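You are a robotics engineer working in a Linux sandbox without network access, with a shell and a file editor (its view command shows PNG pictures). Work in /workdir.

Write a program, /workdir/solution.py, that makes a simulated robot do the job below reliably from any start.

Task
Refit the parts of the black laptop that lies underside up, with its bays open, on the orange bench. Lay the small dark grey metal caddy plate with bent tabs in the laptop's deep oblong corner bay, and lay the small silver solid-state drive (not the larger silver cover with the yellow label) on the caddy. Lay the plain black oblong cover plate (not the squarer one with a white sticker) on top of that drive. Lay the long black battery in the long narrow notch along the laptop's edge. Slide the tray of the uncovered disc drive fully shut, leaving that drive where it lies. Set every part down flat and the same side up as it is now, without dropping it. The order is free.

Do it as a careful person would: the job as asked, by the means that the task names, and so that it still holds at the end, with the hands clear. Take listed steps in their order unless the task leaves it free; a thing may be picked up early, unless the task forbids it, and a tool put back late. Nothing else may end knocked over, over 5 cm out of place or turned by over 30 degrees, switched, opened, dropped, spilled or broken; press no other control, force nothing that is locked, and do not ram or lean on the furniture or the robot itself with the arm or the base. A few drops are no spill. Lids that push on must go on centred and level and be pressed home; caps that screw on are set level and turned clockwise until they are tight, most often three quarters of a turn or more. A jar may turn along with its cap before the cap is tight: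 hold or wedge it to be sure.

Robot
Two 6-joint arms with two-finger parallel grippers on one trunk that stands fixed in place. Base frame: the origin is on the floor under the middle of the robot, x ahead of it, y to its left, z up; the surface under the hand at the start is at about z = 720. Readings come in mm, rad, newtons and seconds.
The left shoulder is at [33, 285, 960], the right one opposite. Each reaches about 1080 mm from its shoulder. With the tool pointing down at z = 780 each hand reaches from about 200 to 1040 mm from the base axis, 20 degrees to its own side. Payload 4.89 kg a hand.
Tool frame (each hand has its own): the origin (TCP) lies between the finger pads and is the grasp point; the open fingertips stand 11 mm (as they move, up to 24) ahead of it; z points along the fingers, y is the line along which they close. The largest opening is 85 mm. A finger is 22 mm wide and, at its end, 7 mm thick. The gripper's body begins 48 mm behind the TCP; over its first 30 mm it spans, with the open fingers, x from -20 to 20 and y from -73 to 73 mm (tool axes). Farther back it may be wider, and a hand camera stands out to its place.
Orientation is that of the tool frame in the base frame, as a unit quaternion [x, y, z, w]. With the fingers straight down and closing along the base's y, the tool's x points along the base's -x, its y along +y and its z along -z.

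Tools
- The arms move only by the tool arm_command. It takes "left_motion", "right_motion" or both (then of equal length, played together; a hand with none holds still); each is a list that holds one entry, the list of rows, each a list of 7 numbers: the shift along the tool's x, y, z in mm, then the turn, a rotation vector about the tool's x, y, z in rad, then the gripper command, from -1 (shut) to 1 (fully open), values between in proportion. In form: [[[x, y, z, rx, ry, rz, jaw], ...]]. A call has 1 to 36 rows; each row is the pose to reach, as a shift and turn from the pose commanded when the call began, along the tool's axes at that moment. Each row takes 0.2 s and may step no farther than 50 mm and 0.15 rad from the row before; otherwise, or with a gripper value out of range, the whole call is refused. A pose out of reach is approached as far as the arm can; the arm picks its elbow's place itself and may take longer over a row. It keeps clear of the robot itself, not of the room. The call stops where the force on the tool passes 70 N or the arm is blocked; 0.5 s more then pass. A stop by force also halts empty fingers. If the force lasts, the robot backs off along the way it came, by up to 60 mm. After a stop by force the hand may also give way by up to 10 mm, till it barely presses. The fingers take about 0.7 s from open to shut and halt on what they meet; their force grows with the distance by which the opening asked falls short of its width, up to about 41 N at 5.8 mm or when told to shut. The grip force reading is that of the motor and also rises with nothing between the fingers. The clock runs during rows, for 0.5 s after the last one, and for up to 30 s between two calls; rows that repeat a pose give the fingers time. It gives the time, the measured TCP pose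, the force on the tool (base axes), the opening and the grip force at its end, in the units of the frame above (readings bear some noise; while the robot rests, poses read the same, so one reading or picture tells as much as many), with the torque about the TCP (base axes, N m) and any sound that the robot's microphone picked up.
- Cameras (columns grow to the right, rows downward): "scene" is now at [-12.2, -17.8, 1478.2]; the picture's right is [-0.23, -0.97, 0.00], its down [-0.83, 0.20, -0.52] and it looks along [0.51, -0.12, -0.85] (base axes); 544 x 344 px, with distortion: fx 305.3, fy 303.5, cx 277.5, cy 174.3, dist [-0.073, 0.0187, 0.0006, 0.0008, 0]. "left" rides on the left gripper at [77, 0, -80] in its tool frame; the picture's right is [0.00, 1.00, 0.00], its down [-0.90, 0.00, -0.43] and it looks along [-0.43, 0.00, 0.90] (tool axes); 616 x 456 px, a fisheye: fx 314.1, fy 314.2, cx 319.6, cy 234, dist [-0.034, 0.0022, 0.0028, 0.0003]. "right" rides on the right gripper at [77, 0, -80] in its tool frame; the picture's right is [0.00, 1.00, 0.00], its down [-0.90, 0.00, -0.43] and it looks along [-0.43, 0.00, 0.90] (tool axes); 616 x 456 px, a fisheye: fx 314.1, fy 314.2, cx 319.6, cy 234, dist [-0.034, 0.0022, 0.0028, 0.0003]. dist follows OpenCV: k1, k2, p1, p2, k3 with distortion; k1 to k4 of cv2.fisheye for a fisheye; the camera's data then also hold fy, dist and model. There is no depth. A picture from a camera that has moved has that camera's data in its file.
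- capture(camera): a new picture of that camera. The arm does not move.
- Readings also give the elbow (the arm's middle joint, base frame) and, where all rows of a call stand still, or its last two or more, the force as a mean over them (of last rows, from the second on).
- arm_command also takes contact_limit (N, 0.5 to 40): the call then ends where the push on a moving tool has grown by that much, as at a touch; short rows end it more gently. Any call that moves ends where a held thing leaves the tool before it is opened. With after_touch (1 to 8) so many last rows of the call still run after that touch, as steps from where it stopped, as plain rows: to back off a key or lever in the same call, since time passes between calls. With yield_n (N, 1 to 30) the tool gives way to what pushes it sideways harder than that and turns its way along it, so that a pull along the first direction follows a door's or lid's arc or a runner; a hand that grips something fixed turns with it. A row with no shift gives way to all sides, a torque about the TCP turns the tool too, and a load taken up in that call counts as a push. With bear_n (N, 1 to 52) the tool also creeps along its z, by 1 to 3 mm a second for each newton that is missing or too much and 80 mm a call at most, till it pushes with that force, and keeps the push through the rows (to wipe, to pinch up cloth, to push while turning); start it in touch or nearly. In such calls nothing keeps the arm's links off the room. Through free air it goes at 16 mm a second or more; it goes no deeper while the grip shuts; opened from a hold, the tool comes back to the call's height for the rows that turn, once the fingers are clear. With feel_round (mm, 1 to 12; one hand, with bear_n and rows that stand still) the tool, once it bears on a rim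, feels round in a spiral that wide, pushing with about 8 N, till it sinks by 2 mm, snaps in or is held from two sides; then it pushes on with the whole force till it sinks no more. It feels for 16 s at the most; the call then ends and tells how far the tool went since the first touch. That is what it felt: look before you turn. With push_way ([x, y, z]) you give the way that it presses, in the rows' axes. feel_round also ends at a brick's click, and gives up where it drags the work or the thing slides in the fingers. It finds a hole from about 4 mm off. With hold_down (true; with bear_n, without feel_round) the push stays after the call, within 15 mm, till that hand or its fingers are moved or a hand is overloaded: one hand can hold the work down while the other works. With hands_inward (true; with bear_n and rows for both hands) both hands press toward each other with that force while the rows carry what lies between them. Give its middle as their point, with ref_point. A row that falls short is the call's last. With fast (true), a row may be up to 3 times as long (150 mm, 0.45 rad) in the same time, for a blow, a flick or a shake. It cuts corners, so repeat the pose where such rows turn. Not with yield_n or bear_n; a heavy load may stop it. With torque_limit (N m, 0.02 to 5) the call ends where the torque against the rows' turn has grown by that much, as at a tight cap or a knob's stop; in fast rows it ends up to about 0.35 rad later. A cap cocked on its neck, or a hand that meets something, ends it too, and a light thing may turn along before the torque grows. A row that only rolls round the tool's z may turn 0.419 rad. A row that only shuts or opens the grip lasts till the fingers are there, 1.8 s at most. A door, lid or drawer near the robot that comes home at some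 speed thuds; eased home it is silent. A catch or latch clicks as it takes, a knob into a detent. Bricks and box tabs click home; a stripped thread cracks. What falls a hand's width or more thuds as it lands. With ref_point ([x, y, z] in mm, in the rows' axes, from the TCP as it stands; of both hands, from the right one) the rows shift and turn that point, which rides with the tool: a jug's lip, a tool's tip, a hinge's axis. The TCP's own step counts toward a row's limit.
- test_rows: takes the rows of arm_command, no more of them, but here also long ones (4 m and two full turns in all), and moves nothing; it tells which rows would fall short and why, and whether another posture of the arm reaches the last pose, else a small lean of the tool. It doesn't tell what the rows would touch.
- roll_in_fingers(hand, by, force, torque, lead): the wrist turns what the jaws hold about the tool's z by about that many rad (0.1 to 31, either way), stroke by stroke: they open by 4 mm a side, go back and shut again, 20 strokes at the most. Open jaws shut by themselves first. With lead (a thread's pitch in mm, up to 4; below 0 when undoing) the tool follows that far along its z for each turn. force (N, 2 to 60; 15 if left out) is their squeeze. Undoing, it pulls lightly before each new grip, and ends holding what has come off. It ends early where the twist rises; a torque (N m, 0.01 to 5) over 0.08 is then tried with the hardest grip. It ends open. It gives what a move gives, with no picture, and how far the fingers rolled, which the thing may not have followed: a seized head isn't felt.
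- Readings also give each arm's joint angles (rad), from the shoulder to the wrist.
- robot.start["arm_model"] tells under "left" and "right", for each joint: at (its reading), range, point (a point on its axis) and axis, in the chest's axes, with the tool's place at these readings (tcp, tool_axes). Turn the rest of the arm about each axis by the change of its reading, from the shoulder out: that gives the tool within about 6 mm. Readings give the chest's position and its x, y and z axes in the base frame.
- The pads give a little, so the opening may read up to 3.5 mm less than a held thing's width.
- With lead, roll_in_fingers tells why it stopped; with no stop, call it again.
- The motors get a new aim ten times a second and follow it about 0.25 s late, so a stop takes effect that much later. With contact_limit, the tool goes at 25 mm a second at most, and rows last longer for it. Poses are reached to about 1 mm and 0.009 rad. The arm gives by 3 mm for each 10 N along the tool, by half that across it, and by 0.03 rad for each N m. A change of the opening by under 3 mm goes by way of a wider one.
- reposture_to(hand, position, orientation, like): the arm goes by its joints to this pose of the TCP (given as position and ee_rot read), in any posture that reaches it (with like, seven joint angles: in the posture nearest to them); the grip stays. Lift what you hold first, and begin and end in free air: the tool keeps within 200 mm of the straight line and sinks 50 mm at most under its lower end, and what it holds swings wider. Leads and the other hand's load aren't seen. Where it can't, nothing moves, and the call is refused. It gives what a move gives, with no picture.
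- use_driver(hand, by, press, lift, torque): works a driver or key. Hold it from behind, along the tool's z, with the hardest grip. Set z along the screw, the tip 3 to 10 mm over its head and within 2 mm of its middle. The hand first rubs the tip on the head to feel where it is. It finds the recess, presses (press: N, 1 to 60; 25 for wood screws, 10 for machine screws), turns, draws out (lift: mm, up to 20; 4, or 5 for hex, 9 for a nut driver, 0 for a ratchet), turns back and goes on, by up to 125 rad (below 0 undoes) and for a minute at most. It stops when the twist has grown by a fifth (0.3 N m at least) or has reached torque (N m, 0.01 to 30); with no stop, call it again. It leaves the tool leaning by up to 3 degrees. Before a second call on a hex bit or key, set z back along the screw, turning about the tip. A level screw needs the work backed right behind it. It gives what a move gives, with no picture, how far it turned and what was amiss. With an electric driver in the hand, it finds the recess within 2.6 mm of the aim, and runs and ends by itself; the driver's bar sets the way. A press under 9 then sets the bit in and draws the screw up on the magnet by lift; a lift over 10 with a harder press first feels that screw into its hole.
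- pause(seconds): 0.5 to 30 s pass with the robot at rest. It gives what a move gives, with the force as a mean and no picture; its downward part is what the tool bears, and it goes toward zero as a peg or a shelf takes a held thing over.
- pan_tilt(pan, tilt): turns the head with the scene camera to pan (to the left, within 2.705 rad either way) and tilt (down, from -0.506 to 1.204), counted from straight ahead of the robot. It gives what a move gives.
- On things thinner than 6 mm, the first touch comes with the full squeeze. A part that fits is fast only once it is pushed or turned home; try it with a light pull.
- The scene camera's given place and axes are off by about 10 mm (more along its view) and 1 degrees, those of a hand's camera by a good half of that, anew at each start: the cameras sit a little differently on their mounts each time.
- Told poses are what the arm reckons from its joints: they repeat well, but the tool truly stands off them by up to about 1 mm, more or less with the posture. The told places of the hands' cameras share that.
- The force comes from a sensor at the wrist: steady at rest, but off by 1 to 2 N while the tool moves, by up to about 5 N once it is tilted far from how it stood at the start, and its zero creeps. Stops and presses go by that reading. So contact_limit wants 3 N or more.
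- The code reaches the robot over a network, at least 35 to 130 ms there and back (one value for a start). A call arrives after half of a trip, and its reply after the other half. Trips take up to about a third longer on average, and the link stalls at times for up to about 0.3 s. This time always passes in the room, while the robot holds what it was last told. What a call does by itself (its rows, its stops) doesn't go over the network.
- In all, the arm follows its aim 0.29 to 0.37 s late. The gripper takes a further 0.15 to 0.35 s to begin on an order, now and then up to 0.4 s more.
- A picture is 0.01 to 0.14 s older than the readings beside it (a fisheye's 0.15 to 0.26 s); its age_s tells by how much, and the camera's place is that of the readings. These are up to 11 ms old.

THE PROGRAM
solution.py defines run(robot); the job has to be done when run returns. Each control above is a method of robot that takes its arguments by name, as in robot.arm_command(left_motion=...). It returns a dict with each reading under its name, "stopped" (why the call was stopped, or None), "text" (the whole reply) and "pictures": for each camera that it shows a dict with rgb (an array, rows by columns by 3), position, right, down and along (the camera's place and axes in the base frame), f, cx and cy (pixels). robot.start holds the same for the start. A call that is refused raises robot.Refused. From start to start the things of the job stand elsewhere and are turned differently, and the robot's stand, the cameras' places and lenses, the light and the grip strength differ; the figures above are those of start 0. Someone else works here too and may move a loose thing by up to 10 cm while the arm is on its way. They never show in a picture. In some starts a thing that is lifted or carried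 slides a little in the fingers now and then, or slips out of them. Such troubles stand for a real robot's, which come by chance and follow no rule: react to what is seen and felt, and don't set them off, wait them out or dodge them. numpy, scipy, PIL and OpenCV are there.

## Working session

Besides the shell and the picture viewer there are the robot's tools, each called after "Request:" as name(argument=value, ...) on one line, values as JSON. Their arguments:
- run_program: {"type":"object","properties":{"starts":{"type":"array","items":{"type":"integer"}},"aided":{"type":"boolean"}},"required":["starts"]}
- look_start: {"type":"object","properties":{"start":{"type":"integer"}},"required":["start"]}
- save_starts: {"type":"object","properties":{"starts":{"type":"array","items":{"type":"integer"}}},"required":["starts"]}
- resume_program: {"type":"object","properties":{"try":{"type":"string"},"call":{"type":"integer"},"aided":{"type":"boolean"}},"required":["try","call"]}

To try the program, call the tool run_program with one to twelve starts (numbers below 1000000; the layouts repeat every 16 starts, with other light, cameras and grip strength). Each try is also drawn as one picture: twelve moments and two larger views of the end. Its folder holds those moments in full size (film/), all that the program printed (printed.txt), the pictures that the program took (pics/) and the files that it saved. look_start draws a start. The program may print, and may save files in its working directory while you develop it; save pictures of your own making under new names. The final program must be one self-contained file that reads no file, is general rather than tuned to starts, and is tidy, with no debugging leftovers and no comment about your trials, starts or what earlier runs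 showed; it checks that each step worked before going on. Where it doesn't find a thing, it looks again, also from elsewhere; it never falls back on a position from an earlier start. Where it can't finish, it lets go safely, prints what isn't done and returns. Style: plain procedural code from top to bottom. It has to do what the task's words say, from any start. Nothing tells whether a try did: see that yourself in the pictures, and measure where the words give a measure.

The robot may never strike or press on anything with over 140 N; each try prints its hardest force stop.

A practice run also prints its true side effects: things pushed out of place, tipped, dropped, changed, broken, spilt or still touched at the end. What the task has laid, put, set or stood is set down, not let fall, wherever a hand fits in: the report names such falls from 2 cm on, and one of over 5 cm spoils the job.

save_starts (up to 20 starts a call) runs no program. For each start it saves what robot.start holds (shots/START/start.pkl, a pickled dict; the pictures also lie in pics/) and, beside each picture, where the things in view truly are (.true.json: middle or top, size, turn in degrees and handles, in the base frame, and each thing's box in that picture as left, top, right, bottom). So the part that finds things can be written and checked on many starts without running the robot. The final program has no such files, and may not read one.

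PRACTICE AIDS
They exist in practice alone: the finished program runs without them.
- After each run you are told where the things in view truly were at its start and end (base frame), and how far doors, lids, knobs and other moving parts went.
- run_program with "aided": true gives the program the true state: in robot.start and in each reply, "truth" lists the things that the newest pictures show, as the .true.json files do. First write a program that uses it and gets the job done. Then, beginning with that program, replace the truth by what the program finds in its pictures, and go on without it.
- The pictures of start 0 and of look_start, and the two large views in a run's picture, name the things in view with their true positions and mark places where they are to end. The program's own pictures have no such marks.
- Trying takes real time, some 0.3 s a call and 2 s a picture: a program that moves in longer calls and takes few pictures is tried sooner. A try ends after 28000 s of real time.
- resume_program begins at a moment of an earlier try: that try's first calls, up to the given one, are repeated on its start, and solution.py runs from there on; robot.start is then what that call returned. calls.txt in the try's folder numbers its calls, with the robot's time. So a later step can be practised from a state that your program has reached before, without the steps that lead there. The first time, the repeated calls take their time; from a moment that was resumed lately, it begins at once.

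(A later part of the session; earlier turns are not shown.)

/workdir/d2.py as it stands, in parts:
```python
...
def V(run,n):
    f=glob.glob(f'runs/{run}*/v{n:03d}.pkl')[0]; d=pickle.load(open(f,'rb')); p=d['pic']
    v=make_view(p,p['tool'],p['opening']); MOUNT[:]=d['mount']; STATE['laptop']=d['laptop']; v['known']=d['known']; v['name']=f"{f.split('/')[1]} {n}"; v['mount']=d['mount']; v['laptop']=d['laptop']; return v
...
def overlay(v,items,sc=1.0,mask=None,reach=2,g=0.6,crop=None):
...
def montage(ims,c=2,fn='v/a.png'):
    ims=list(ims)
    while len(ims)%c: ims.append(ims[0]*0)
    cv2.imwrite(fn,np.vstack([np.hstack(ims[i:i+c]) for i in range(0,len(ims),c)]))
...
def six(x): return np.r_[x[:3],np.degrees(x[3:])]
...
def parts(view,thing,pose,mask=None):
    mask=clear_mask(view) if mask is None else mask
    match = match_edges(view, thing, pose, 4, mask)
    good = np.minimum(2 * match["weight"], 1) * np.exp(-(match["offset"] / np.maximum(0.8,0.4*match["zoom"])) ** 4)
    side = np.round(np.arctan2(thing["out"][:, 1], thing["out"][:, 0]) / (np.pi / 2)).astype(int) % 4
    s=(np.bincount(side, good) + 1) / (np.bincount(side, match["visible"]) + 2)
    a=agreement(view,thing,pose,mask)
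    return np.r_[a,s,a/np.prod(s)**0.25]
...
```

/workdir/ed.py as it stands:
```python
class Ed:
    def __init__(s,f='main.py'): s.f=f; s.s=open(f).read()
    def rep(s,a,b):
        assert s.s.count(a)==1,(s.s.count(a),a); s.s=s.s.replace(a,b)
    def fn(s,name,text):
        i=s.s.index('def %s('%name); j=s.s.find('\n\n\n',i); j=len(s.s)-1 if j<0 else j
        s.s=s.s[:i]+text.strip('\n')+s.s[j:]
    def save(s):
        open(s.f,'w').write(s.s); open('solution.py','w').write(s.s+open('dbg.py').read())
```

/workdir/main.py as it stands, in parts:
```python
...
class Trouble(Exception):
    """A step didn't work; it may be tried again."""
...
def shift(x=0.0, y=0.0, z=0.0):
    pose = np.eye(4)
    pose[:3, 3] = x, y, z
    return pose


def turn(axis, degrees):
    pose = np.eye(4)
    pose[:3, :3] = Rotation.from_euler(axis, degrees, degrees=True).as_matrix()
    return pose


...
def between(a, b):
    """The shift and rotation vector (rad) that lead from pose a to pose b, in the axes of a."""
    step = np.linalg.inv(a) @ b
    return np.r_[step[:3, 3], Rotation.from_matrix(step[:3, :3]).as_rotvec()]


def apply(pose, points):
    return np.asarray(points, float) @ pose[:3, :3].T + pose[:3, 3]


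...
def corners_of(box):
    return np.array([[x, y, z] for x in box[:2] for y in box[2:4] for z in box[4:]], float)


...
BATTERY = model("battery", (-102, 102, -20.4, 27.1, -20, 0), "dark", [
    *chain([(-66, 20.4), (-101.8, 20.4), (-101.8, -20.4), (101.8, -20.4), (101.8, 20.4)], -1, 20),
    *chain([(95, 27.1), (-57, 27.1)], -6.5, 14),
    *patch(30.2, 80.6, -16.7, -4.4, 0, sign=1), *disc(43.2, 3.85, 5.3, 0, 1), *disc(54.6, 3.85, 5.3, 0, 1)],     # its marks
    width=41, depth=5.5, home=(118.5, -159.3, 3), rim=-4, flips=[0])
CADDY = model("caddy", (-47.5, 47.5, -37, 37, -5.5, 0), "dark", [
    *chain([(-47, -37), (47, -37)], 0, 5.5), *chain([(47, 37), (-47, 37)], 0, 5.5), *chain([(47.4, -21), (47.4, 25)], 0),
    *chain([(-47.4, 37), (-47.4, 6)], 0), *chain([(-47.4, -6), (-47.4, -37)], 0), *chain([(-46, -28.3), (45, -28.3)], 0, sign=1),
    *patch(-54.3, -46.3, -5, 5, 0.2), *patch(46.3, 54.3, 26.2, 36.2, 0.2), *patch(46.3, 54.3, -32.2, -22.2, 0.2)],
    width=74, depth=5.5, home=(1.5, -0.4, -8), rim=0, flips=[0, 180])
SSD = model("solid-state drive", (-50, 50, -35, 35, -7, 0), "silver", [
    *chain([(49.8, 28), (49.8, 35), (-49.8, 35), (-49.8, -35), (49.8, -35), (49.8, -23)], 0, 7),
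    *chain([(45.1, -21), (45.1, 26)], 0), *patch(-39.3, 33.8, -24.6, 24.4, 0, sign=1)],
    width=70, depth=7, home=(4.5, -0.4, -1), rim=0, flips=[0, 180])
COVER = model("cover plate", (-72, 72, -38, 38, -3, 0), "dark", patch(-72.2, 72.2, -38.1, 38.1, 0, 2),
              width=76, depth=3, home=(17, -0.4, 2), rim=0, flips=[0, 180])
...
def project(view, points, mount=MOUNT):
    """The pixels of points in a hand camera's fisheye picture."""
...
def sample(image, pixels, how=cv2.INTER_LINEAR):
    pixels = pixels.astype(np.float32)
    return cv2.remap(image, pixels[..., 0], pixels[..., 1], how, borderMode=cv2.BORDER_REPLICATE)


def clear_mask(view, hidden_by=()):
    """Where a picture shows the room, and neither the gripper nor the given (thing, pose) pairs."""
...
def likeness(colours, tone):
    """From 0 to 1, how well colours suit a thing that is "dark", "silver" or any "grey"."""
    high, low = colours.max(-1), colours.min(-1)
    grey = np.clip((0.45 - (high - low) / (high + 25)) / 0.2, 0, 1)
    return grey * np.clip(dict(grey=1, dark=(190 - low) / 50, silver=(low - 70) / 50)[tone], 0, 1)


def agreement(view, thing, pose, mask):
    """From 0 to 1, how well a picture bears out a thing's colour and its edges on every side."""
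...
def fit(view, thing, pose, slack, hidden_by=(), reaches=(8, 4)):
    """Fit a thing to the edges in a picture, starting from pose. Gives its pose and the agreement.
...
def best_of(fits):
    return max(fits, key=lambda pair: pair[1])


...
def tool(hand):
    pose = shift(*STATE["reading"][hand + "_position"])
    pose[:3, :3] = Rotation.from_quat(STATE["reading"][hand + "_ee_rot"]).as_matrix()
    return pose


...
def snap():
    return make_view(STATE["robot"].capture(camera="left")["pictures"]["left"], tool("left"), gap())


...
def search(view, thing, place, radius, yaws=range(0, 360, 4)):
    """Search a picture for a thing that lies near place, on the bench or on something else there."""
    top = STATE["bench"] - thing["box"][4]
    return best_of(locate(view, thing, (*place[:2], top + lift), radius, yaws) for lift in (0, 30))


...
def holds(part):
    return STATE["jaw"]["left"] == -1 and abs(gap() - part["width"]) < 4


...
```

```bash
cd /workdir && ls runs | tail -30; cat d2.py; grep -n "see_in_hand\|pick \|TROUBLE\|lower\|settled" runs/014_*55*/log.txt | cut -c1-220
```

```text
007_start18
008_start24
009_start25
009_start28
009_start31
010_start31
010_start32
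010_start33
010_start34
010_start35
010_start36
011_start31
012_start37
012_start38
012_start39
012_start42
012_start43
012_start47
013_start45
013_start46
013_start48
013_start49
014_start50
014_start51
014_start52
014_start53
014_start54
014_start55
014_start56
014_start57
import pickle,glob,cv2,numpy as np
import main
from main import *
np.set_printoptions(precision=2,suppress=True,linewidth=170)
STATE.update(placed=[])
def V(run,n):
    f=glob.glob(f'runs/{run}*/v{n:03d}.pkl')[0]; d=pickle.load(open(f,'rb')); p=d['pic']
    v=make_view(p,p['tool'],p['opening']); MOUNT[:]=d['mount']; STATE['laptop']=d['laptop']; v['known']=d['known']; v['name']=f"{f.split('/')[1]} {n}"; v['mount']=d['mount']; v['laptop']=d['laptop']; return v
CAL=pickle.load(open('cal.pkl','rb'))
def O(s,n):
    d=pickle.load(open(f'runs/006_start{s}/{n}.pkl','rb')); r=d['r']; T=shift(*r['left_position']); T[:3,:3]=Rotation.from_quat(r['left_ee_rot']).as_matrix()
    v=make_view(d['pic'],T,r['left_opening']); v['truth']={t['name']:t for t in d['truth'] or []}; v['name']=f'{s} {n}'; MOUNT[:]=CAL[s][0]; STATE['laptop']=CAL[s][1]; v['mount']=CAL[s][0]; v['laptop']=CAL[s][1]; return v
def gam(im,g=0.6): return (255*(np.clip(im,0,255)/255.)**g).astype(np.uint8)
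def overlay(v,items,sc=1.0,mask=None,reach=2,g=0.6,crop=None):
    MOUNT[:]=v['mount']
    im=cv2.resize(gam(v['rgb'][...,::-1],g),None,fx=sc,fy=sc,interpolation=cv2.INTER_CUBIC)
    mask=clear_mask(v) if mask is None else mask
    cs,_=cv2.findContours(cv2.resize(mask,None,fx=sc,fy=sc),cv2.RETR_LIST,cv2.CHAIN_APPROX_NONE); cv2.drawContours(im,cs,-1,(255,128,0),1)
    for th,pose in items:
        m=match_edges(v,th,pose,reach,mask); p=project(v,apply(pose,m['point']))
        for q,o,w,vis in zip(p,m['offset'],m['weight'],m['visible']):
            if vis: cv2.circle(im,tuple((((q+0.5)*sc-0.5)*8).astype(int)),10,(0,255,0) if w>0 and abs(o)<1 else (0,0,255),-1,cv2.LINE_AA,3)
    if crop: x,y,w,h=(np.array(crop)*sc).astype(int); im=im[y:y+h,x:x+w].copy()
    cv2.putText(im,v.get('name',''),(5,20),0,0.6,(0,255,255),2); return im
def montage(ims,c=2,fn='v/a.png'):
    ims=list(ims)
    while len(ims)%c: ims.append(ims[0]*0)
    cv2.imwrite(fn,np.vstack([np.hstack(ims[i:i+c]) for i in range(0,len(ims),c)]))
def P(p): return np.r_[p[:3,3],heading(p),tilt(p)]
def six(x): return np.r_[x[:3],np.degrees(x[3:])]
def pose(x,y,z,h): return shift(x,y,z)@turn('z',h)
def parts(view,thing,pose,mask=None):
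    mask=clear_mask(view) if mask is None else mask
    match = match_edges(view, thing, pose, 4, mask)
    good = np.minimum(2 * match["weight"], 1) * np.exp(-(match["offset"] / np.maximum(0.8,0.4*match["zoom"])) ** 4)
    side = np.round(np.arctan2(thing["out"][:, 1], thing["out"][:, 0]) / (np.pi / 2)).astype(int) % 4
    s=(np.bincount(side, good) + 1) / (np.bincount(side, match["visible"]) + 2)
    a=agreement(view,thing,pose,mask)
    return np.r_[a,s,a/np.prod(s)**0.25]
def rect(v,pose,x0,x1,y0,y1,z=0,res=6,g=0.6):
    MOUNT[:]=v['mount']
    x,y=np.meshgrid(np.arange(x0,x1,1/res),np.arange(y1,y0,-1/res))
    im=gam(sample(v['rgb'],project(v,apply(pose,np.dstack([x,y,0*x+z]))),cv2.INTER_CUBIC)[...,::-1],g).copy()
    for t in range(int(np.ceil(x0/10))*10,x1,10):
        cv2.line(im,(int((t-x0)*res),0),(int((t-x0)*res),8),(0,255,255),1); cv2.putText(im,str(t),(int((t-x0)*res)-10,20),0,0.35,(0,255,255),1)
    for t in range(int(np.ceil(y0/10))*10,y1,10):
        cv2.line(im,(0,int((y1-t)*res)),(8,int((y1-t)*res)),(0,255,255),1); cv2.putText(im,str(t),(10,int((y1-t)*res)+4),0,0.35,(0,255,255),1)
    return im
80:88 215.3 pick battery [ 0.  -0.4 17.8] 41.5
83:90 216.9 see_in_hand change [-0.4 -0.8  1.   0.1  0.3 -0. ] 0.72 41.5 off [-109.8  403.6   30.7    0.9    1.5   98.8]
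86:92 221.2 see_in_hand change [-0.   0.5 -0.1 -0.5 -0.2  0. ] 0.84 41.5 off [-118.4  323.7   29.8   -0.2   -0.5    0.3]
89:94 224.2 see_in_hand change [ 0.2  0.1  0.4 -0.3 -0.2  0. ] 0.76 41.5 off [-118.2  159.4   39.2   -0.4   -0.2    0.3]
92:96 227.5 see_in_hand change [-0.4  0.1 -0.2  0.6  0.3 -0.1] 0.76 41.5 off [-0.8 -0.2 40.1  0.5  0.2 -0.3]
101:101 239.5 see_in_hand change [-0.  -0.3 -0.4 -0.3 -0.2 -0.1] 0.73 41.5 off [-0.9 -0.5  0.5 -0.2 -0.2  0.1]
104:103 243.7 lower battery
110:113 263.3 settled battery True
126:131 307.9 pick caddy [ 0.3 -0.2  9.8] 73.6
129:133 309.5 see_in_hand change [-0.   0.6 -0.1 -0.1 -0.   0.5] 0.87 73.6 off [309.6 187.8  26.4  -0.2  -0.1 -62.2]
132:135 314.1 see_in_hand change [ 0.2 -0.6  0.5  0.1 -0.   0.1] 0.94 73.6 off [   2.2 -122.2   26.8   -0.1    0.2   -0.1]
136:137 316.6 see_in_hand change [ 0.3 -0.3 -0.7  0.1 -0.1 -0.1] 0.89 73.6 off [ 1.7 -0.3 35.   0.4 -0.2 -0.1]
139:139 318.2 see_in_hand change [ 0.   0.  -0.1  0.   0.1  0. ] 0.89 73.6 off [ 0.8 -0.5 37.7 -0.1  0.2 -0.1]
146:143 324.5 see_in_hand change [ 0.1  0.   0.2 -0.1  0.3 -0. ] 0.9 73.6 off [-0.1  0.5 13.5 -0.1  0.1 -0.1]
149:145 328.7 lower caddy
155:157 350.9 settled caddy True
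174:175 395.0 pick solid-state drive [ 0.  -0.1 11.1] 70.0
177:177 396.6 see_in_hand change [-0.   0.5  0.6 -0.2  0.1  0.2] 0.8 70.0 off [-126.4  321.3   32.4    1.5    5.4   71.7]
180:179 401.1 see_in_hand change [ 0.3 -0.2 -0.  -0.1 -0.1  0. ] 0.88 70.0 off [-0.2  0.3 32.6 -0.2 -0.4 -0.2]
187:183 407.9 see_in_hand change [-0.4 -0.4  0.2 -0.2 -0.1 -0. ] 0.84 70.0 off [-0.3  0.3  7.1 -0.4  0.2 -0.1]
190:185 412.3 lower solid-state drive
196:197 433.9 settled solid-state drive True
214:214 479.2 pick cover plate [ 0.1  0.4 11.1] 76.0
217:216 480.8 see_in_hand change [ 0.1  0.8 -0.4 -0.2  0.1  0. ] 0.94 76.0 off [-185.9  260.    14.    -0.1    0.1   -4.1]
220:218 484.1 see_in_hand change [ 0.1 -0.1  0.  -0.1  0.1  0. ] 0.96 76.0 off [-16.9 141.7  14.8  -0.1  -0.3   0. ]
223:220 486.7 see_in_hand change [-0.5  0.7  0.9 -0.2 -0.9  0.5] 0.7 76.0 off [-17.3   1.3  24.9  -0.4  -0.7   0.5]
226:222 488.5 see_in_hand change [ 0.9  0.6  0.7 -0.2 -0.5  0.1] 0.74 76.0 off [ 0.3  0.8 25.3 -0.2 -0.7  0. ]
233:226 494.1 see_in_hand change [-0.7  0.8  1.5 -0.5 -0.3 -0.2] 0.69 76.0 off [-0.3 -0.1  5.6 -0.4 -0.4  0.2]
240:230 498.5 see_in_hand change [ 0.4 -0.5 -0.2 -0.  -0.3  0.1] 0.7 76.0 off [-0.1 -0.5  5.7 -0.4 -0.3  0.3]
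247:234 503.4 see_in_hand change [-0.3  0.  -0.4  0.1  0.3  0. ] 0.71 76.0 off [-0.3 -0.4  5.6  0.2  0.   0.2]
254:238 508.0 see_in_hand change [ 0.3  0.4  0.9 -0.2 -0.4  0.1] 0.7 76.0 off [ 0.  -0.3  6.  -0.4 -0.6 -0. ]
260:242 512.4 see_in_hand change [ 0.1 -0.4 -0.1  0.4 -0.1  0.2] 0.72 76.0 off [ 0.6 -0.8  6.6  0.1  0.   0.2]
265:245 517.0 lower TROUBLE the cover plate doesn't go in
274:258 540.9 settled cover plate True
```

```bash
cd /workdir && for r in runs/014_*; do echo $r; grep "see_in_hand\|pick " $r/log.txt | sed -e 's/see_in_hand change//' | cut -c1-150 | awk '/pick/{p=($4=="cover")} p'; done
```

```text
runs/014_start50
236 479.7 pick cover plate [ 0.2  0.4 11.1] 76.2
238 481.2  [ 0.7  0.7 -0.5 -0.1  0.1  0. ] 0.96 76.2 off [-106.2  363.9   14.     0.2    0.1  -32.8]
240 484.5  [ 0.  -0.4  0.5 -0.2 -0.1  0.1] 0.94 76.2 off [-17.2 141.3  13.9  -0.3   0.   -0.1]
242 487.1  [-0.3  0.5 -0.7 -0.   0.1  0. ] 0.67 76.2 off [-17.1   0.8  21.6   0.1   0.1  -0.1]
244 488.6  [ 0.2 -0.1  0.2 -0.1  0.1  0. ] 0.85 76.2 off [-0.4  0.3 25.1  0.   0.1 -0.1]
248 494.6  [-0.  0.  0.  0.  0.  0.] 0.65 76.2 off [ 0.  -0.6  1.1  0.  -0.  -0.1]
runs/014_start51
224 471.1 pick cover plate [ 0.1  0.3 11.9] 75.9
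226 472.7  [-0.4 -0.6  0.4  0.   0.1  0. ] 0.95 75.9 off [ 156.6 -345.4   14.4    0.1   -0.   -82.7]
228 477.0  [-0.4  1.  -0.3  0.2  0.   0.1] 0.95 75.9 off [-16.9 143.3  13.3   0.1  -0.1   0.4]
230 479.7  [-0.3 -0.1 -0.  -0.3 -0.1  0.2] 0.78 75.9 off [-17.3   0.1  23.   -0.4   0.4   0.1]
232 481.4  [ 0.2  0.  -0.3  0.2  0.1 -0.1] 0.74 75.9 off [ 0.   0.1 25.3  0.3 -0.  -0.1]
236 487.3  [-0. -0. -0.  0. -0. -0.] 0.65 75.9 off [ 0.2 -0.1  0.7  0.  -0.3 -0.1]
runs/014_start52
215 472.3 pick cover plate [-0.5 -0.3 11.1] 75.9
217 473.8  [-0.1 -0.  -0.1  0.3 -0.   0. ] 0.92 75.9 off [-237.4  266.1   14.4    0.1    0.1   81.1]
219 477.3  [-0.5  0.2 -0.3 -0.  -0.   0.1] 0.95 75.9 off [-17.4 142.2  13.8  -0.1   0.1   0.2]
221 479.8  [-0.7  0.3  0.2  0.3 -0.   0.2] 0.73 75.9 off [-17.3   0.3  22.5   0.2   0.    0.4]
223 481.3  [ 0.  -0.4 -0.4 -0.3  0.1 -0.1] 0.8 75.9 off [-0.7  0.4 25.2 -0.1  0.1 -0.3]
227 487.6  [ 0.3  0.1 -0.3 -0.   0.1 -0.1] 0.69 75.9 off [ 0.1 -0.4  0.4  0.1  0.3  0.2]
runs/014_start53
220 469.4 pick cover plate [-0.4  0.6 11.2] 76.0
222 470.9  [-0.1 -0.2  0.1 -0.   0.   0. ] 0.94 76.0 off [ 204.8 -252.1   13.8    0.1    0.   -89. ]
224 474.9  [ 0.6  0.4 -0.4  0.2 -0.   0. ] 0.96 76.0 off [-16.1 141.9  13.1   0.4  -0.1   0.2]
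226 477.6  [ 0.1  0.4  0.7 -0.1 -0.3  0.2] 0.69 76.0 off [-16.5   1.3  23.5  -0.4   0.   -0. ]
228 479.2  [-0.1 -0.  -0.1 -0.1 -0.1 -0. ] 0.79 76.0 off [-0.9  0.2 25.   0.  -0.1 -0.1]
232 485.5  [-0.  0. -0.  0.  0. -0.] 0.65 76.0 off [-0.1  0.2  1.6  0.2  0.2 -0.1]
runs/014_start54
219 472.4 pick cover plate [ 0.2  0.  11.1] 76.0
221 474.0  [ 0.2  0.4 -0.4  0.1 -0.1  0. ] 0.87 76.0 off [ 236.  -226.8   13.9   -0.3   -0.1   25.9]
223 477.4  [ 0.  -0.1  0.2  0.  -0.1  0.1] 0.96 76.0 off [  17.1 -142.4   14.3    0.1    0.     0.1]
225 480.1  [-0.1 -0.3 -0.  -0.1  0.1  0.2] 0.76 76.0 off [16.9 -0.2 23.3 -0.1  0.1  0.2]
227 481.8  [ 0.2  0.1 -0.   0.4 -0.  -0. ] 0.83 76.0 off [ 0.4 -0.  24.5  0.3 -0.3 -0.3]
231 488.4  [-0. -0. -0. -0.  0. -0.] 0.65 76.0 off [-0.5  0.2  0.6 -0.1 -0.1 -0.1]
runs/014_start55
214 479.2 pick cover plate [ 0.1  0.4 11.1] 76.0
216 480.8  [ 0.1  0.8 -0.4 -0.2  0.1  0. ] 0.94 76.0 off [-185.9  260.    14.    -0.1    0.1   -4.1]
218 484.1  [ 0.1 -0.1  0.  -0.1  0.1  0. ] 0.96 76.0 off [-16.9 141.7  14.8  -0.1  -0.3   0. ]
220 486.7  [-0.5  0.7  0.9 -0.2 -0.9  0.5] 0.7 76.0 off [-17.3   1.3  24.9  -0.4  -0.7   0.5]
222 488.5  [ 0.9  0.6  0.7 -0.2 -0.5  0.1] 0.74 76.0 off [ 0.3  0.8 25.3 -0.2 -0.7  0. ]
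226 494.1  [-0.7  0.8  1.5 -0.5 -0.3 -0.2] 0.69 76.0 off [-0.3 -0.1  5.6 -0.4 -0.4  0.2]
230 498.5  [ 0.4 -0.5 -0.2 -0.  -0.3  0.1] 0.7 76.0 off [-0.1 -0.5  5.7 -0.4 -0.3  0.3]
234 503.4  [-0.3  0.  -0.4  0.1  0.3  0. ] 0.71 76.0 off [-0.3 -0.4  5.6  0.2  0.   0.2]
238 508.0  [ 0.3  0.4  0.9 -0.2 -0.4  0.1] 0.7 76.0 off [ 0.  -0.3  6.  -0.4 -0.6 -0. ]
242 512.4  [ 0.1 -0.4 -0.1  0.4 -0.1  0.2] 0.72 76.0 off [ 0.6 -0.8  6.6  0.1  0.   0.2]
runs/014_start56
222 477.6 pick cover plate [ 0.   0.4 11. ] 76.0
224 479.1  [-0.1  0.5  0.  -0.1  0.2  0.1] 0.82 76.0 off [-234.7  225.4   14.1    0.1    0.2  -27.4]
226 482.5  [-0.1  0.3  0.   0.2  0.   0.1] 0.95 76.0 off [-17.  141.4  13.8   0.    0.4  -0.2]
228 485.1  [ 0.5  0.3 -0.2 -0.  -0.   0.1] 0.75 76.0 off [-16.7   1.   22.4  -0.   -0.3   0.4]
230 486.8  [-0.5 -0.  -0.2 -0.1  0.  -0.1] 0.82 76.0 off [ 0.   0.3 25.2 -0.2 -0.3 -0.2]
234 493.3  [ 0.  0.  0. -0.  0. -0.] 0.65 76.0 off [-0.   0.   1.1  0.   0.2  0.3]
runs/014_start57
217 459.1 pick cover plate [ 0.1 -0.3 10.9] 75.9
219 460.5  [-0.4 -0.4  0.2 -0.1  0.   0.1] 0.96 75.9 off [-197.5  289.    14.3   -0.2    0.2  -53.4]
221 463.9  [ 0.1 -0.3 -0.1  0.1 -0.   0. ] 0.93 75.9 off [-17.4 141.2  12.9   0.   -0.   -0.3]
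223 466.5  [-0.6  0.2  0.4 -0.1 -0.5  0.4] 0.67 75.9 off [-17.4   0.   22.8   0.1  -0.6   0.6]
225 468.0  [ 0.2  0.2  0.4  0.1 -0.   0. ] 0.79 75.9 off [ 0.5 -0.  25.3  0.2  0.  -0. ]
229 473.8  [-0.  0. -0.  0. -0.  0.] 0.65 75.9 off [ 0.3  0.1  2.5  0.2 -0.1 -0. ]
```

```bash
cd /workdir && cat > t_inh.py <<'EOF'
from d2 import *
import re,sys
# replay in-hand looks: agreement of the best in-hand pose from the clear looks vs. refits
for run in sorted(glob.glob('runs/014_*')):
    L=open(run+'/log.txt').read().split('\n')
    part=None; last=None; seq={}
    for l in L:
        m=re.search(r'snap v(\d+)',l)
        if m: last=int(m[1])
        m=re.search(r'hover_over ([a-z \-]+) \[(.*?)\]',l)
        if m: part=m[1]; seq[part]=dict(pose=np.array(m[2].split(),float),views=[])
        if 'see_in_hand' in l and 'TROUBLE' not in l: seq[part]['views'].append(last)
    for th in (BATTERY,CADDY,SSD,COVER):
        s=seq[th['name']]
        v=V(run.split('/')[1],s['views'][0])
        # in-hand start
        T=v['tool']
        best=None
        for fl in (0,180):
            z={'battery':17.8,'caddy':9.8,'solid-state drive':11.1,'cover plate':11.1}[th['name']]
            p0=shift(*apply(T,(0,0,z)))@turn('z',s['pose'][3]+fl)
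            r=fit(v,th,p0,(4,2,3,1,6,1))
            best=r if best is None or r[1]>best[1] else best
        ih=np.linalg.inv(T)@best[0]
        out=[]
        for n in s['views']:
            v=V(run.split('/')[1],n); p=v['tool']@ih
            a=agreement(v,th,p,clear_mask(v)); f,b=fit(v,th,p,(4,1,3,1,6,1),reaches=[4])
            if b>0.85: ih=np.linalg.inv(v['tool'])@f
            out.append(f"{a:.2f}/{b:.2f}/{np.abs(apply(f,corners_of(th['box']))-apply(p,corners_of(th['box']))).max():.1f}")
        print(run[-2:],th['name'][:3],' '.join(out))
EOF
python3 t_inh.py
```

```text
50 bat 0.90/0.90/0.0 0.14/0.86/1.2 0.43/0.80/0.7 0.47/0.84/2.0 0.73/0.81/1.4 0.66/0.84/1.1 0.73/0.81/1.6
50 cad 0.94/0.94/0.0 0.20/0.92/0.9 0.78/0.88/0.5 0.63/0.88/0.5 0.81/0.92/0.3
50 sol 0.78/0.82/0.5 0.39/0.93/0.7 0.56/0.93/0.4 0.80/0.95/0.3
50 cov 0.96/0.96/0.0 0.34/0.94/0.7 0.25/0.67/0.8 0.55/0.84/0.7 0.17/0.57/2.0
51 bat 0.87/0.86/0.2 0.25/0.89/0.8 0.43/0.83/0.9 0.43/0.79/2.6 0.62/0.84/0.8
51 cad 0.95/0.95/0.0 0.69/0.93/0.4 0.24/0.90/0.7 0.84/0.90/0.2 0.74/0.92/0.4
51 sol 0.41/0.42/0.7 0.07/0.13/1.1 0.07/0.11/1.0
51 cov 0.95/0.95/0.0 0.14/0.95/1.2 0.62/0.79/0.5 0.70/0.75/0.4 0.42/0.62/1.0
52 bat 0.78/0.78/0.0 0.18/0.77/1.6 0.15/0.70/1.2 0.16/0.75/1.7 0.16/0.69/1.7
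52 cad 0.94/0.94/0.0 0.76/0.93/0.5 0.88/0.93/0.4 0.87/0.93/0.3 0.55/0.92/0.5
52 sol 0.56/0.65/1.1 0.33/0.74/1.3 0.21/0.74/1.0
52 cov 0.92/0.92/0.0 0.52/0.96/0.6 0.41/0.73/0.9 0.65/0.80/0.8 0.56/0.68/0.7
53 bat 0.87/0.87/0.0 0.45/0.85/0.8 0.54/0.73/0.9 0.47/0.72/0.9 0.44/0.82/1.1
53 cad 0.94/0.94/0.0 0.77/0.94/0.4 0.69/0.82/1.4 0.62/0.88/1.6 0.66/0.92/1.3
53 sol 0.83/0.90/0.5 0.30/0.90/0.7 0.50/0.95/0.6
53 cov 0.94/0.94/0.0 0.13/0.96/0.5 0.50/0.69/1.2 0.60/0.78/1.2 0.47/0.48/0.5
54 bat 0.87/0.87/0.1 0.84/0.86/0.2 0.73/0.80/1.0 0.48/0.83/0.8 0.59/0.71/0.5
54 cad 0.94/0.94/0.1 0.37/0.94/0.6 0.55/0.89/0.8 0.92/0.93/0.2 0.30/0.93/0.5
54 sol 0.86/0.88/0.4 0.42/0.95/0.5 0.75/0.96/0.3
54 cov 0.87/0.87/0.1 0.92/0.96/0.3 0.59/0.76/0.5 0.78/0.83/0.4 0.52/0.54/0.7
55 bat 0.75/0.74/0.2 0.47/0.84/0.5 0.40/0.77/0.7 0.30/0.76/0.8 0.43/0.74/0.9
55 cad 0.87/0.87/0.0 0.22/0.94/0.6 0.59/0.89/0.8 0.87/0.89/0.2 0.87/0.90/0.5
55 sol 0.67/0.75/0.8 0.62/0.82/0.9 0.17/0.78/0.9
55 cov 0.94/0.94/0.0 0.95/0.96/0.1 0.54/0.70/2.1 0.53/0.71/0.7 0.29/0.64/1.4 0.47/0.63/0.9 0.53/0.67/1.0 0.52/0.62/0.8 0.52/0.66/0.8
56 bat 0.91/0.91/0.0 0.21/0.89/1.3 0.66/0.73/0.5 0.73/0.86/1.8 0.51/0.72/0.7
56 cad 0.92/0.92/0.0 0.17/0.93/0.9 0.83/0.84/0.3 0.84/0.87/0.4 0.70/0.89/0.5
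56 sol 0.80/0.83/0.3 0.34/0.91/0.7 0.43/0.95/0.5
56 cov 0.82/0.82/0.0 0.66/0.95/0.4 0.45/0.76/0.6 0.65/0.82/0.5 0.25/0.63/3.0
57 bat 0.89/0.87/0.2 0.59/0.88/0.5 0.76/0.82/1.0 0.70/0.79/1.1 0.75/0.75/1.0
57 cad 0.87/0.87/0.0 0.50/0.93/0.5 0.78/0.87/0.4 0.79/0.89/0.4 0.75/0.91/0.3
57 sol 0.72/0.76/0.5 0.58/0.87/0.7 0.70/0.94/0.5
57 cov 0.95/0.95/0.0 0.78/0.93/0.3 0.44/0.67/1.1 0.50/0.79/1.4 0.17/0.55/2.3
```

```bash
cd /workdir && python3 - <<'EOF'
from ed import *
e=Ed()
e.fn('see_in_hand','''
def see_in_hand(part, in_hand):
    """Look whether the held part has slid. Gives its pose in the tool's frame, and the picture."""
    if not holds(part):
        raise Trouble(f"the {part['name']} slipped out")
    view, pose, slack = snap(), tool("left") @ in_hand, (4, 1, 3, 1, 6, 1)
    slid, sure = best_of(fit(view, part, pose @ shift(x) @ turn("y", pitch), slack, reaches=(14, 7))
                         for x, pitch in [(0, 0), (-7, 0), (7, 0), (0, -6), (0, 6)])
    seen, sure = best_of([fit(view, part, pose, slack, reaches=[4]), (slid, sure - 0.05)])
    change = np.abs(apply(seen - pose, corners_of(part["box"]))).max()
    believed = sure > 0.8 or sure > 0.62 and change > 3     # a faint fit is good only for a large change
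    return np.linalg.inv(tool("left")) @ seen if believed else in_hand, view
''')
e.save()
EOF
cat > t_inh2.py <<'EOF'
from d2 import *
import re,sys,main
rng=np.random.default_rng(0)
def run_see(v,th,ih):
    main.snap=lambda: v; main.tool=lambda h: v['tool']; main.holds=lambda p: True
    return main.see_in_hand(th,ih)[0]
def err(th,a,b): return np.abs(apply(a-b,corners_of(th['box']))).max()
for run in sorted(glob.glob('runs/014_*'))[int(sys.argv[1])::2]:
    L=open(run+'/log.txt').read().split('\n')
    part=None; last=None; seq={}
    for l in L:
        m=re.search(r'snap v(\d+)',l)
        if m: last=int(m[1])
        m=re.search(r'hover_over ([a-z \-]+) \[(.*?)\]',l)
        if m: part=m[1]; seq[part]=dict(pose=np.array(m[2].split(),float),views=[])
        m=re.search(r'pick ([a-z \-]+) \[(.*?)\]',l)
        if m: seq[part]['ih']=np.array(m[2].split(),float)
        if 'see_in_hand' in l and 'TROUBLE' not in l: seq[part]['views'].append(last)
    for th in (BATTERY,CADDY,SSD,COVER):
        s=seq[th['name']]
        v=V(run.split('/')[1],s['views'][0]); T=v['tool']
        p0=shift(*apply(T,s['ih']))@turn('z',s['pose'][3])
        ih=ih0=run_see(v,th,np.linalg.inv(T)@p0)
        out=[];out2=[]
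        for n in s['views'][1:6]:
            v=V(run.split('/')[1],n)
            ih=run_see(v,th,ih); out.append(f"{err(th,ih,ih0):.1f}")
            pert=ih0@shift(rng.uniform(-8,8),0,rng.uniform(-2,2))@turn('y',rng.uniform(-7,7))
            out2.append(f"{err(th,pert,ih0):.0f}>{err(th,run_see(v,th,pert),ih0):.1f}")
        print(run[-2:],th['name'][:3],' '.join(out),' | ',' '.join(out2),flush=True)
EOF
(OMP_NUM_THREADS=1 python3 t_inh2.py 0 > o0.txt &  OMP_NUM_THREADS=1 python3 t_inh2.py 1 > o1.txt; wait); cat o0.txt o1.txt; cat inj.py
```

```text
50 bat 1.2 1.2 1.1 2.3 2.2  |  12>1.2 12>1.7 2>1.0 14>13.8 8>2.6
50 cad 0.9 0.8 0.8 0.8  |  5>0.9 6>0.8 6>0.8 6>0.8
50 sol 0.8 1.2 1.0  |  8>3.5 6>1.1 4>0.9
50 cov 0.7 0.7 0.3 0.3  |  9>0.7 3>0.4 3>0.3 6>6.3
52 bat 0.0 0.0 0.0 0.0  |  9>1.9 13>0.9 3>2.6 12>1.3
52 cad 0.5 0.5 0.7 0.5  |  6>0.5 3>0.4 5>0.7 7>0.4
52 sol 3.8 3.8  |  2>3.8 6>6.5
52 cov 0.6 0.6 1.4 1.4  |  7>0.6 5>1.5 5>1.4 7>7.0
54 bat 0.2 0.2 1.0 1.0  |  14>0.2 13>0.9 12>3.0 7>3.7
54 cad 0.6 0.7 0.6 0.7  |  5>0.6 5>0.8 8>0.5 8>7.9
54 sol 0.7 1.0  |  6>0.7 8>8.0
54 cov 0.4 0.4 0.5 0.5  |  8>0.4 6>0.8 8>0.5 3>3.4
56 bat 1.3 1.3 0.9 0.9  |  6>1.2 4>0.8 7>0.9 10>1.6
56 cad 0.9 0.9 1.0 1.2  |  7>0.9 5>0.9 8>1.0 3>1.2
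56 sol 0.8 0.7  |  8>7.7 7>0.7
56 cov 0.4 0.4 0.7 3.0  |  7>0.4 7>0.8 6>0.7 8>8.3
51 bat 0.9 1.2 1.2 1.0  |  12>0.9 12>1.2 2>2.0 14>13.8
51 cad 0.4 0.6 0.5 0.5  |  6>0.4 5>0.6 6>0.5 6>0.5
51 sol 0.0 0.0  |  7>6.6 8>8.1
51 cov 1.2 1.2 1.2 1.2  |  7>1.2 4>1.3 9>1.2 3>3.4
53 bat 0.8 1.2 3.7 1.5  |  3>0.8 6>1.3 9>4.1 13>12.6
53 cad 0.4 1.3 1.6 0.5  |  3>0.4 6>1.3 6>1.6 3>0.4
53 sol 0.7 1.0  |  5>0.7 8>2.5
53 cov 0.6 0.6 0.6 0.6  |  2>0.6 9>1.1 7>1.0 5>5.1
55 bat 1.1 1.1 1.1 1.1  |  6>1.4 7>0.9 14>6.9 13>2.4
55 cad 0.6 0.8 0.8 0.8  |  6>0.6 6>0.8 5>0.8 5>0.8
55 sol 0.8 1.2  |  8>0.8 8>0.9
55 cov 0.1 0.1 0.1 0.1 5.7  |  8>0.1 9>2.2 8>3.6 5>1.5 8>5.7
57 bat 0.5 0.7 0.7 0.7  |  4>0.5 6>0.7 4>1.8 7>0.6
57 cad 0.5 0.7 0.6 0.8  |  6>0.5 7>0.7 5>0.6 8>0.7
57 sol 0.8 0.6  |  4>0.8 8>2.7
57 cov 0.3 0.3 0.3 0.3  |  7>0.3 7>1.0 7>1.4 6>6.3

# ---- fault injection: let go once per part somewhere on the way
_I = dict(done=set(), part=None, leg=0, rng=None)
_carry, _move = carry, move
def carry(part, in_hand):
    if _I['rng'] is None: _I['rng'] = np.random.default_rng(int(abs(MOUNT[0]) * 1e6))
    legs = 1 if part is SSD else 3
    _I.update(part=part if part['name'] not in _I['done'] else None, leg=int(_I['rng'].choice([0, 1, 1, 1, 2, 2])) % legs, frac=_I['rng'].uniform(0.1, 0.95), n=0)
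    try: return _carry(part, in_hand)
    finally: _I['part'] = None
def move(hand, goal, step=42.0, exact=False):
    if _I['part'] is not None and np.linalg.norm((goal - tool(hand))[:2, 3]) > 3:
        if _I['n'] == _I['leg']:
            _I['done'].add(_I['part']['name']); name = _I['part']['name']; _I['part'] = None
            mid = tool(hand) @ nudge(between(tool(hand), goal) * _I['frac'])
            _move(hand, mid, step); _log('INJECT', name, _I['leg'], round(_I['frac'], 2), mid[:3, 3])
            set_jaw(hand, gap() + 8); _move(hand, shift(z=25) @ mid, step); set_jaw(hand, 0)
            raise Trouble('injected: a held thing left the tool')
        _I['n'] += 1
    return _move(hand, goal, step, exact)
```

```bash
cd /workdir && for s in 51 52; do grep -n "solid\|see_in_hand\|snap" runs/014_start$s/log.txt | awk '/hover_over solid/{p=1} /settled solid/{p=0} p' | grep -v " T " | cut -c1-190; done
```

```text
165:180 376.3 hover_over solid-state drive [948.   33.1 749.9 -13.    5.5] 0.93 lean 17
169:185 388.5 pick solid-state drive [-0.8  0.5 12.9] 69.9
171:187 389.8 snap v033 [943.3  33.  795.8] -13
172:187 389.8 see_in_hand change [ 0.7 -0.4  0.3 -0.3  0.2  0.1] 0.77 69.9 off [-124.5  322.9   32.7    1.4    5.6   71.6]
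174:189 394.2 snap v034 [ 637.3 -115.7  793.6] -85
175:189 394.2 see_in_hand change [-0.  0.  0.  0. -0. -0.] 0.65 69.9 off [ 0.2 -0.7 30.8  0.1  0.1  0.2]
181:193 400.4 snap v035 [ 638.2 -114.6  771.3] -85
182:193 400.4 see_in_hand change [-0. -0. -0.  0.  0.  0.] 0.65 69.9 off [-0.8  0.2  8.6 -0.3 -0.3  0.2]
185:195 404.8 lower solid-state drive
186:201 411.9 snap v036 [ 640.3 -141.5  815.6] -84
165:171 376.9 hover_over solid-state drive [898.7  82.6 750.3 -13.    5.4] 0.75 lean 5
169:176 389.1 pick solid-state drive [ 0.2 -0.3  9.1] 69.9
171:178 390.4 snap v033 [899.1  82.2 792.7] -13
172:178 390.4 see_in_hand change [-0.1 -0.3  0.3  0.1  0.1  0.1] 0.69 69.9 off [-125.1  321.8   32.1    1.8    5.5   71.6]
174:180 394.5 snap v034 [589.8 -71.9 793.3] -85
175:180 394.5 see_in_hand change [ 0.8 -0.1 -0.3 -0.  -0.2 -0.1] 0.81 69.9 off [ 0.9 -0.3 32.4 -0.2 -0.  -0.1]
181:184 400.8 snap v035 [590.  -71.  768.8] -84
182:184 400.8 see_in_hand change [ 0.1  0.5  0.2 -0.1  0.1  0.1] 0.77 69.9 off [0.1 0.5 8.1 0.  0.1 0.5]
185:186 405.1 lower solid-state drive
186:192 411.1 snap v036 [591.6 -91.  815.8] -85
```

```bash
cd /workdir && python3 - <<'EOF'
from ed import *
e=Ed()
e.fn('see_in_hand','''
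def see_in_hand(part, in_hand):
    """Look whether the held part has slid. Gives its pose in the tool's frame, and the picture."""
    if not holds(part):
        raise Trouble(f"the {part['name']} slipped out")
    view, pose, slack = snap(), tool("left") @ in_hand, (4, 1, 3, 1, 6, 1)
    steady = fit(view, part, pose, slack, reaches=[4])
    slid = best_of(fit(view, part, pose @ shift(x) @ turn("y", pitch), slack, reaches=(14, 7))
                   for x, pitch in [(0, 0), (-7, 0), (7, 0), (0, -6), (0, 6)])
    seen, sure = slid if slid[1] > steady[1] + 0.08 else steady
    change = np.abs(apply(seen - pose, corners_of(part["box"]))).max()
    if sure > 0.8 or sure > 0.65 and change > 3:      # a faint fit is good only for a large change
        in_hand = np.linalg.inv(tool("left")) @ seen
    return in_hand, view
''')
e.save()
EOF
cat > t1.py <<'EOF'
from d2 import *
ims=[]
v=V('014_start51',33); T=v['tool']
p=shift(*apply(T,(-0.8,0.5,12.9)))@turn('z',-13)
best=best_of(fit(v,SSD,p@turn('z',f)@turn('y',a),(4,2,3,3,6,1)) for a in (-5.5,5.5) for f in (0,180))
print(best[1]); ih=np.linalg.inv(T)@best[0]
for n in (33,34,35):
    v=V('014_start51',n); f,a=fit(v,SSD,v['tool']@ih,(4,1,3,1,6,1),reaches=[4]); print(n,a,parts(v,SSD,f),six(between(v['tool']@ih,f)))
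    ims.append(overlay(v,[(SSD,f)],g=1.0))
montage(ims,2)
EOF
python3 t1.py
```

```text
0.7674954831437019
33 0.7662555142286529 [0.77 0.95 0.84 0.95 0.68 0.91] [ 0.   -0.01 -0.    0.05 -0.    0.01]
34 0.3038669161946832 [0.3  0.81 0.96 0.89 0.77 0.36] [ 0.54  0.07  0.38 -0.03 -0.15 -0.06]
35 0.1926615033767347 [0.19 0.52 0.96 0.95 0.78 0.25] [ 0.7  -0.21  0.   -0.1  -0.02  0.07]
```

View /workdir/v/a.png

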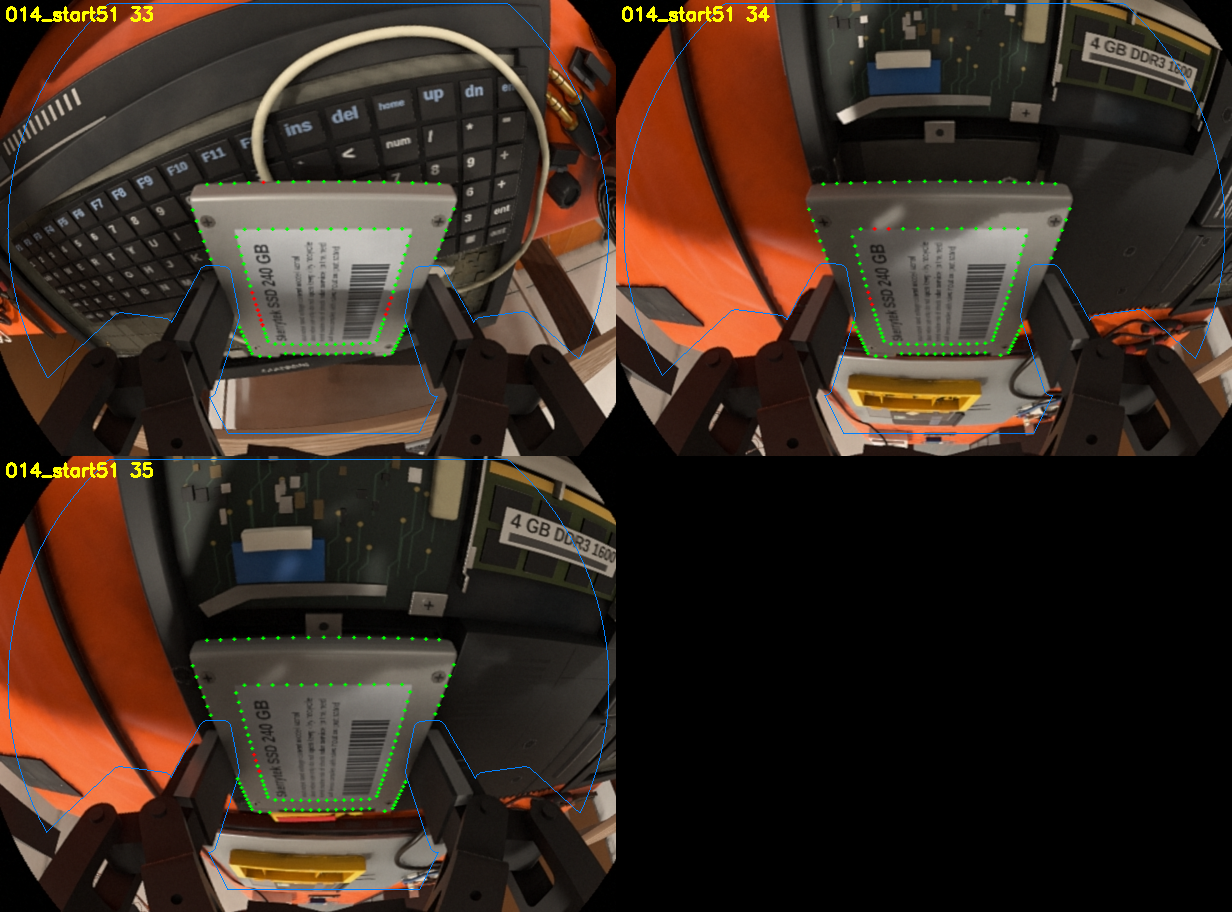

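```bash
cd /workdir && cat > t2.py <<'EOF'
from d2 import *
import re
# colour margins at close looks and hovers
for run in sorted(glob.glob('runs/01[024]_*')):
    try: L=open(run+'/log.txt').read().split('\n')
    except: continue
    last=None; out=[]; best={}
    for l in L:
        m=re.search(r'snap v(\d+)',l)
        if m: last=int(m[1])
        m=re.search(r'locate ([a-z \-]+) (130|40) \[(.*?)\] ([\d.]+)',l)
        if m and (float(m[4])>best.get((m[1],last),(0,))[0]): best[(m[1],last)]=(float(m[4]),np.array(m[3].split(),float))
        m=re.search(r'hover_over ([a-z \-]+) \[(.*?)\] ([\d.]+)',l)
        if m: best[(m[1],last)]=(float(m[3]),np.array(m[2].split(),float))
    for (name,n),(a,p) in best.items():
        th={t['name']:t for t in (BATTERY,CADDY,SSD,COVER)}.get(name)
        if th is None or a<0.55: continue
        v=V(run.split('/')[1],n); po=pose(*p[:4])
        x0, x1, y0, y1 = th["box"][:4]
        x, y = np.meshgrid(np.linspace(x0 + 8, x1 - 8, 12), np.linspace(y0 + 8, y1 - 8, 8))
        px=project(v, apply(po, np.dstack([x, y, 0 * x]))); col=sample(v['image'],px); cl=sample(clear_mask(v),px,cv2.INTER_NEAREST)+1e-6
        out.append(f"{name[:3]} {a:.2f} c{np.average(likeness(col,th['tone']),weights=cl):.2f} l{np.median(col.min(-1)[cl>0.5]):.0f}")
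    print(run[-2:],' | '.join(out))
EOF
python3 t2.py
```

```text
31 bat 0.91 c1.00 l39 | bat 0.87 c1.00 l32 | cad 0.83 c1.00 l94 | cad 0.89 c1.00 l107 | cad 0.69 c1.00 l95 | cad 0.72 c1.00 l92 | cad 0.66 c1.00 l106 | cad 0.81 c1.00 l106 | cad 0.86 c1.00 l98 | cad 0.83 c1.00 l100 | cad 0.85 c1.00 l112 | cad 0.84 c1.00 l96 | cad 0.87 c1.00 l105
32 bat 0.89 c0.95 l50 | bat 0.90 c0.96 l41 | cad 0.88 c1.00 l52 | cad 0.93 c1.00 l54 | sol 0.79 c0.99 l186 | sol 0.79 c0.96 l168 | cov 0.93 c1.00 l77 | cov 0.95 c1.00 l77
33 bat 0.95 c0.97 l41 | bat 0.91 c0.97 l31 | cad 0.71 c1.00 l44 | cad 0.91 c1.00 l33 | sol 0.79 c0.96 l141 | sol 0.62 c0.81 l132 | cov 0.84 c1.00 l58 | cov 0.96 c1.00 l52
34 bat 0.86 c0.93 l66 | bat 0.90 c0.91 l60 | cad 0.78 c1.00 l71 | cad 0.65 c0.99 l84 | cad 0.63 c1.00 l66 | cad 0.93 c1.00 l72 | cad 0.90 c1.00 l60 | sol 0.86 c0.99 l154 | sol 0.89 c0.80 l127 | cov 0.95 c1.00 l65 | cov 0.96 c1.00 l69
35 bat 0.92 c0.94 l52 | bat 0.79 c0.95 l50 | cad 0.94 c1.00 l79 | cad 0.91 c1.00 l88 | sol 0.78 c0.93 l137 | sol 0.80 c0.89 l131 | cov 0.94 c1.00 l62 | cov 0.94 c1.00 l46
36 bat 0.93 c0.94 l49 | bat 0.91 c0.95 l39 | cad 0.91 c1.00 l99 | cad 0.94 c1.00 l90 | sol 0.75 c0.95 l142 | sol 0.72 c0.89 l140 | cov 0.96 c1.00 l48 | cov 0.96 c1.00 l44
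37 bat 0.88 c0.98 l50 | bat 0.87 c0.99 l43 | cad 0.91 c1.00 l56 | cad 0.92 c1.00 l45 | sol 0.87 c0.98 l167 | sol 0.92 c0.88 l141 | cov 0.96 c1.00 l54 | cov 0.96 c1.00 l47
38 bat 0.89 c0.94 l56 | bat 0.91 c0.96 l41 | cad 0.94 c1.00 l67 | cad 0.93 c1.00 l64 | sol 0.83 c1.00 l185 | sol 0.96 c0.95 l172 | cov 0.96 c1.00 l65 | cov 0.95 c1.00 l59
39 bat 0.86 c1.00 l42 | bat 0.77 c1.00 l30 | cad 0.92 c1.00 l70 | cad 0.94 c1.00 l64 | sol 0.81 c0.95 l135 | sol 0.91 c0.72 l113 | cov 0.96 c1.00 l52 | cov 0.93 c1.00 l47
42 bat 0.91 c1.00 l41 | bat 0.82 c1.00 l26 | cad 0.91 c1.00 l62 | cad 0.94 c1.00 l56 | sol 0.84 c0.95 l135 | sol 0.85 c0.80 l132 | cov 0.96 c1.00 l58 | cov 0.96 c1.00 l54
43 bat 0.90 c0.93 l66 | bat 0.86 c0.97 l46 | bat 0.90 c0.94 l48 | cad 0.91 c1.00 l39 | cad 0.92 c1.00 l48 | sol 0.94 c0.74 l109 | sol 0.81 c0.61 l104 | cov 0.96 c1.00 l49 | cov 0.96 c1.00 l45
47 bat 0.91 c1.00 l33 | bat 0.87 c1.00 l24 | cad 0.86 c1.00 l84 | cad 0.93 c1.00 l78 | sol 0.83 c0.97 l152 | sol 0.81 c0.81 l135 | cov 0.96 c1.00 l54 | cov 0.96 c1.00 l46
50 bat 0.86 c0.93 l68 | bat 0.92 c0.94 l48 | cad 0.93 c1.00 l68 | cad 0.90 c1.00 l56 | sol 0.87 c0.94 l135 | sol 0.92 c0.86 l134 | cov 0.90 c1.00 l65 | cov 0.96 c1.00 l66
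51 bat 0.91 c0.94 l47 | bat 0.84 c0.94 l42 | cad 0.93 c1.00 l75 | cad 0.91 c1.00 l81 | sol 0.93 c0.88 l128 | sol 0.93 c0.77 l116 | cov 0.94 c1.00 l58 | cov 0.94 c1.00 l50
52 bat 0.94 c0.93 l56 | bat 0.94 c0.94 l41 | cad 0.91 c0.99 l102 | cad 0.91 c0.99 l107 | sol 0.80 c0.99 l162 | sol 0.75 c0.83 l137 | cov 0.96 c1.00 l62 | cov 0.96 c1.00 l48
53 bat 0.92 c0.98 l55 | bat 0.91 c0.99 l43 | cad 0.94 c1.00 l46 | cad 0.95 c1.00 l40 | sol 0.80 c0.99 l154 | sol 0.93 c0.91 l146 | cov 0.96 c1.00 l59 | cov 0.95 c1.00 l46
54 bat 0.93 c0.96 l51 | bat 0.92 c0.97 l35 | cad 0.92 c1.00 l56 | cad 0.88 c1.00 l54 | sol 0.80 c0.99 l158 | sol 0.92 c0.95 l154 | cov 0.96 c1.00 l62 | cov 0.94 c1.00 l51
55 bat 0.90 c1.00 l45 | bat 0.80 c1.00 l39 | cad 0.94 c1.00 l72 | cad 0.93 c1.00 l62 | sol 0.83 c0.98 l154 | sol 0.78 c0.83 l130 | cov 0.96 c1.00 l69 | cov 0.88 c1.00 l53
56 bat 0.94 c0.99 l42 | bat 0.87 c0.99 l30 | cad 0.88 c1.00 l66 | cad 0.92 c1.00 l64 | sol 0.87 c0.99 l165 | sol 0.91 c0.88 l141 | cov 0.96 c1.00 l64 | cov 0.95 c1.00 l58
57 bat 0.88 c0.99 l39 | bat 0.75 c1.00 l29 | cad 0.92 c1.00 l90 | cad 0.89 c1.00 l104 | sol 0.81 c0.97 l147 | sol 0.83 c0.72 l115 | cov 0.82 c1.00 l64 | cov 0.95 c1.00 l67
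```

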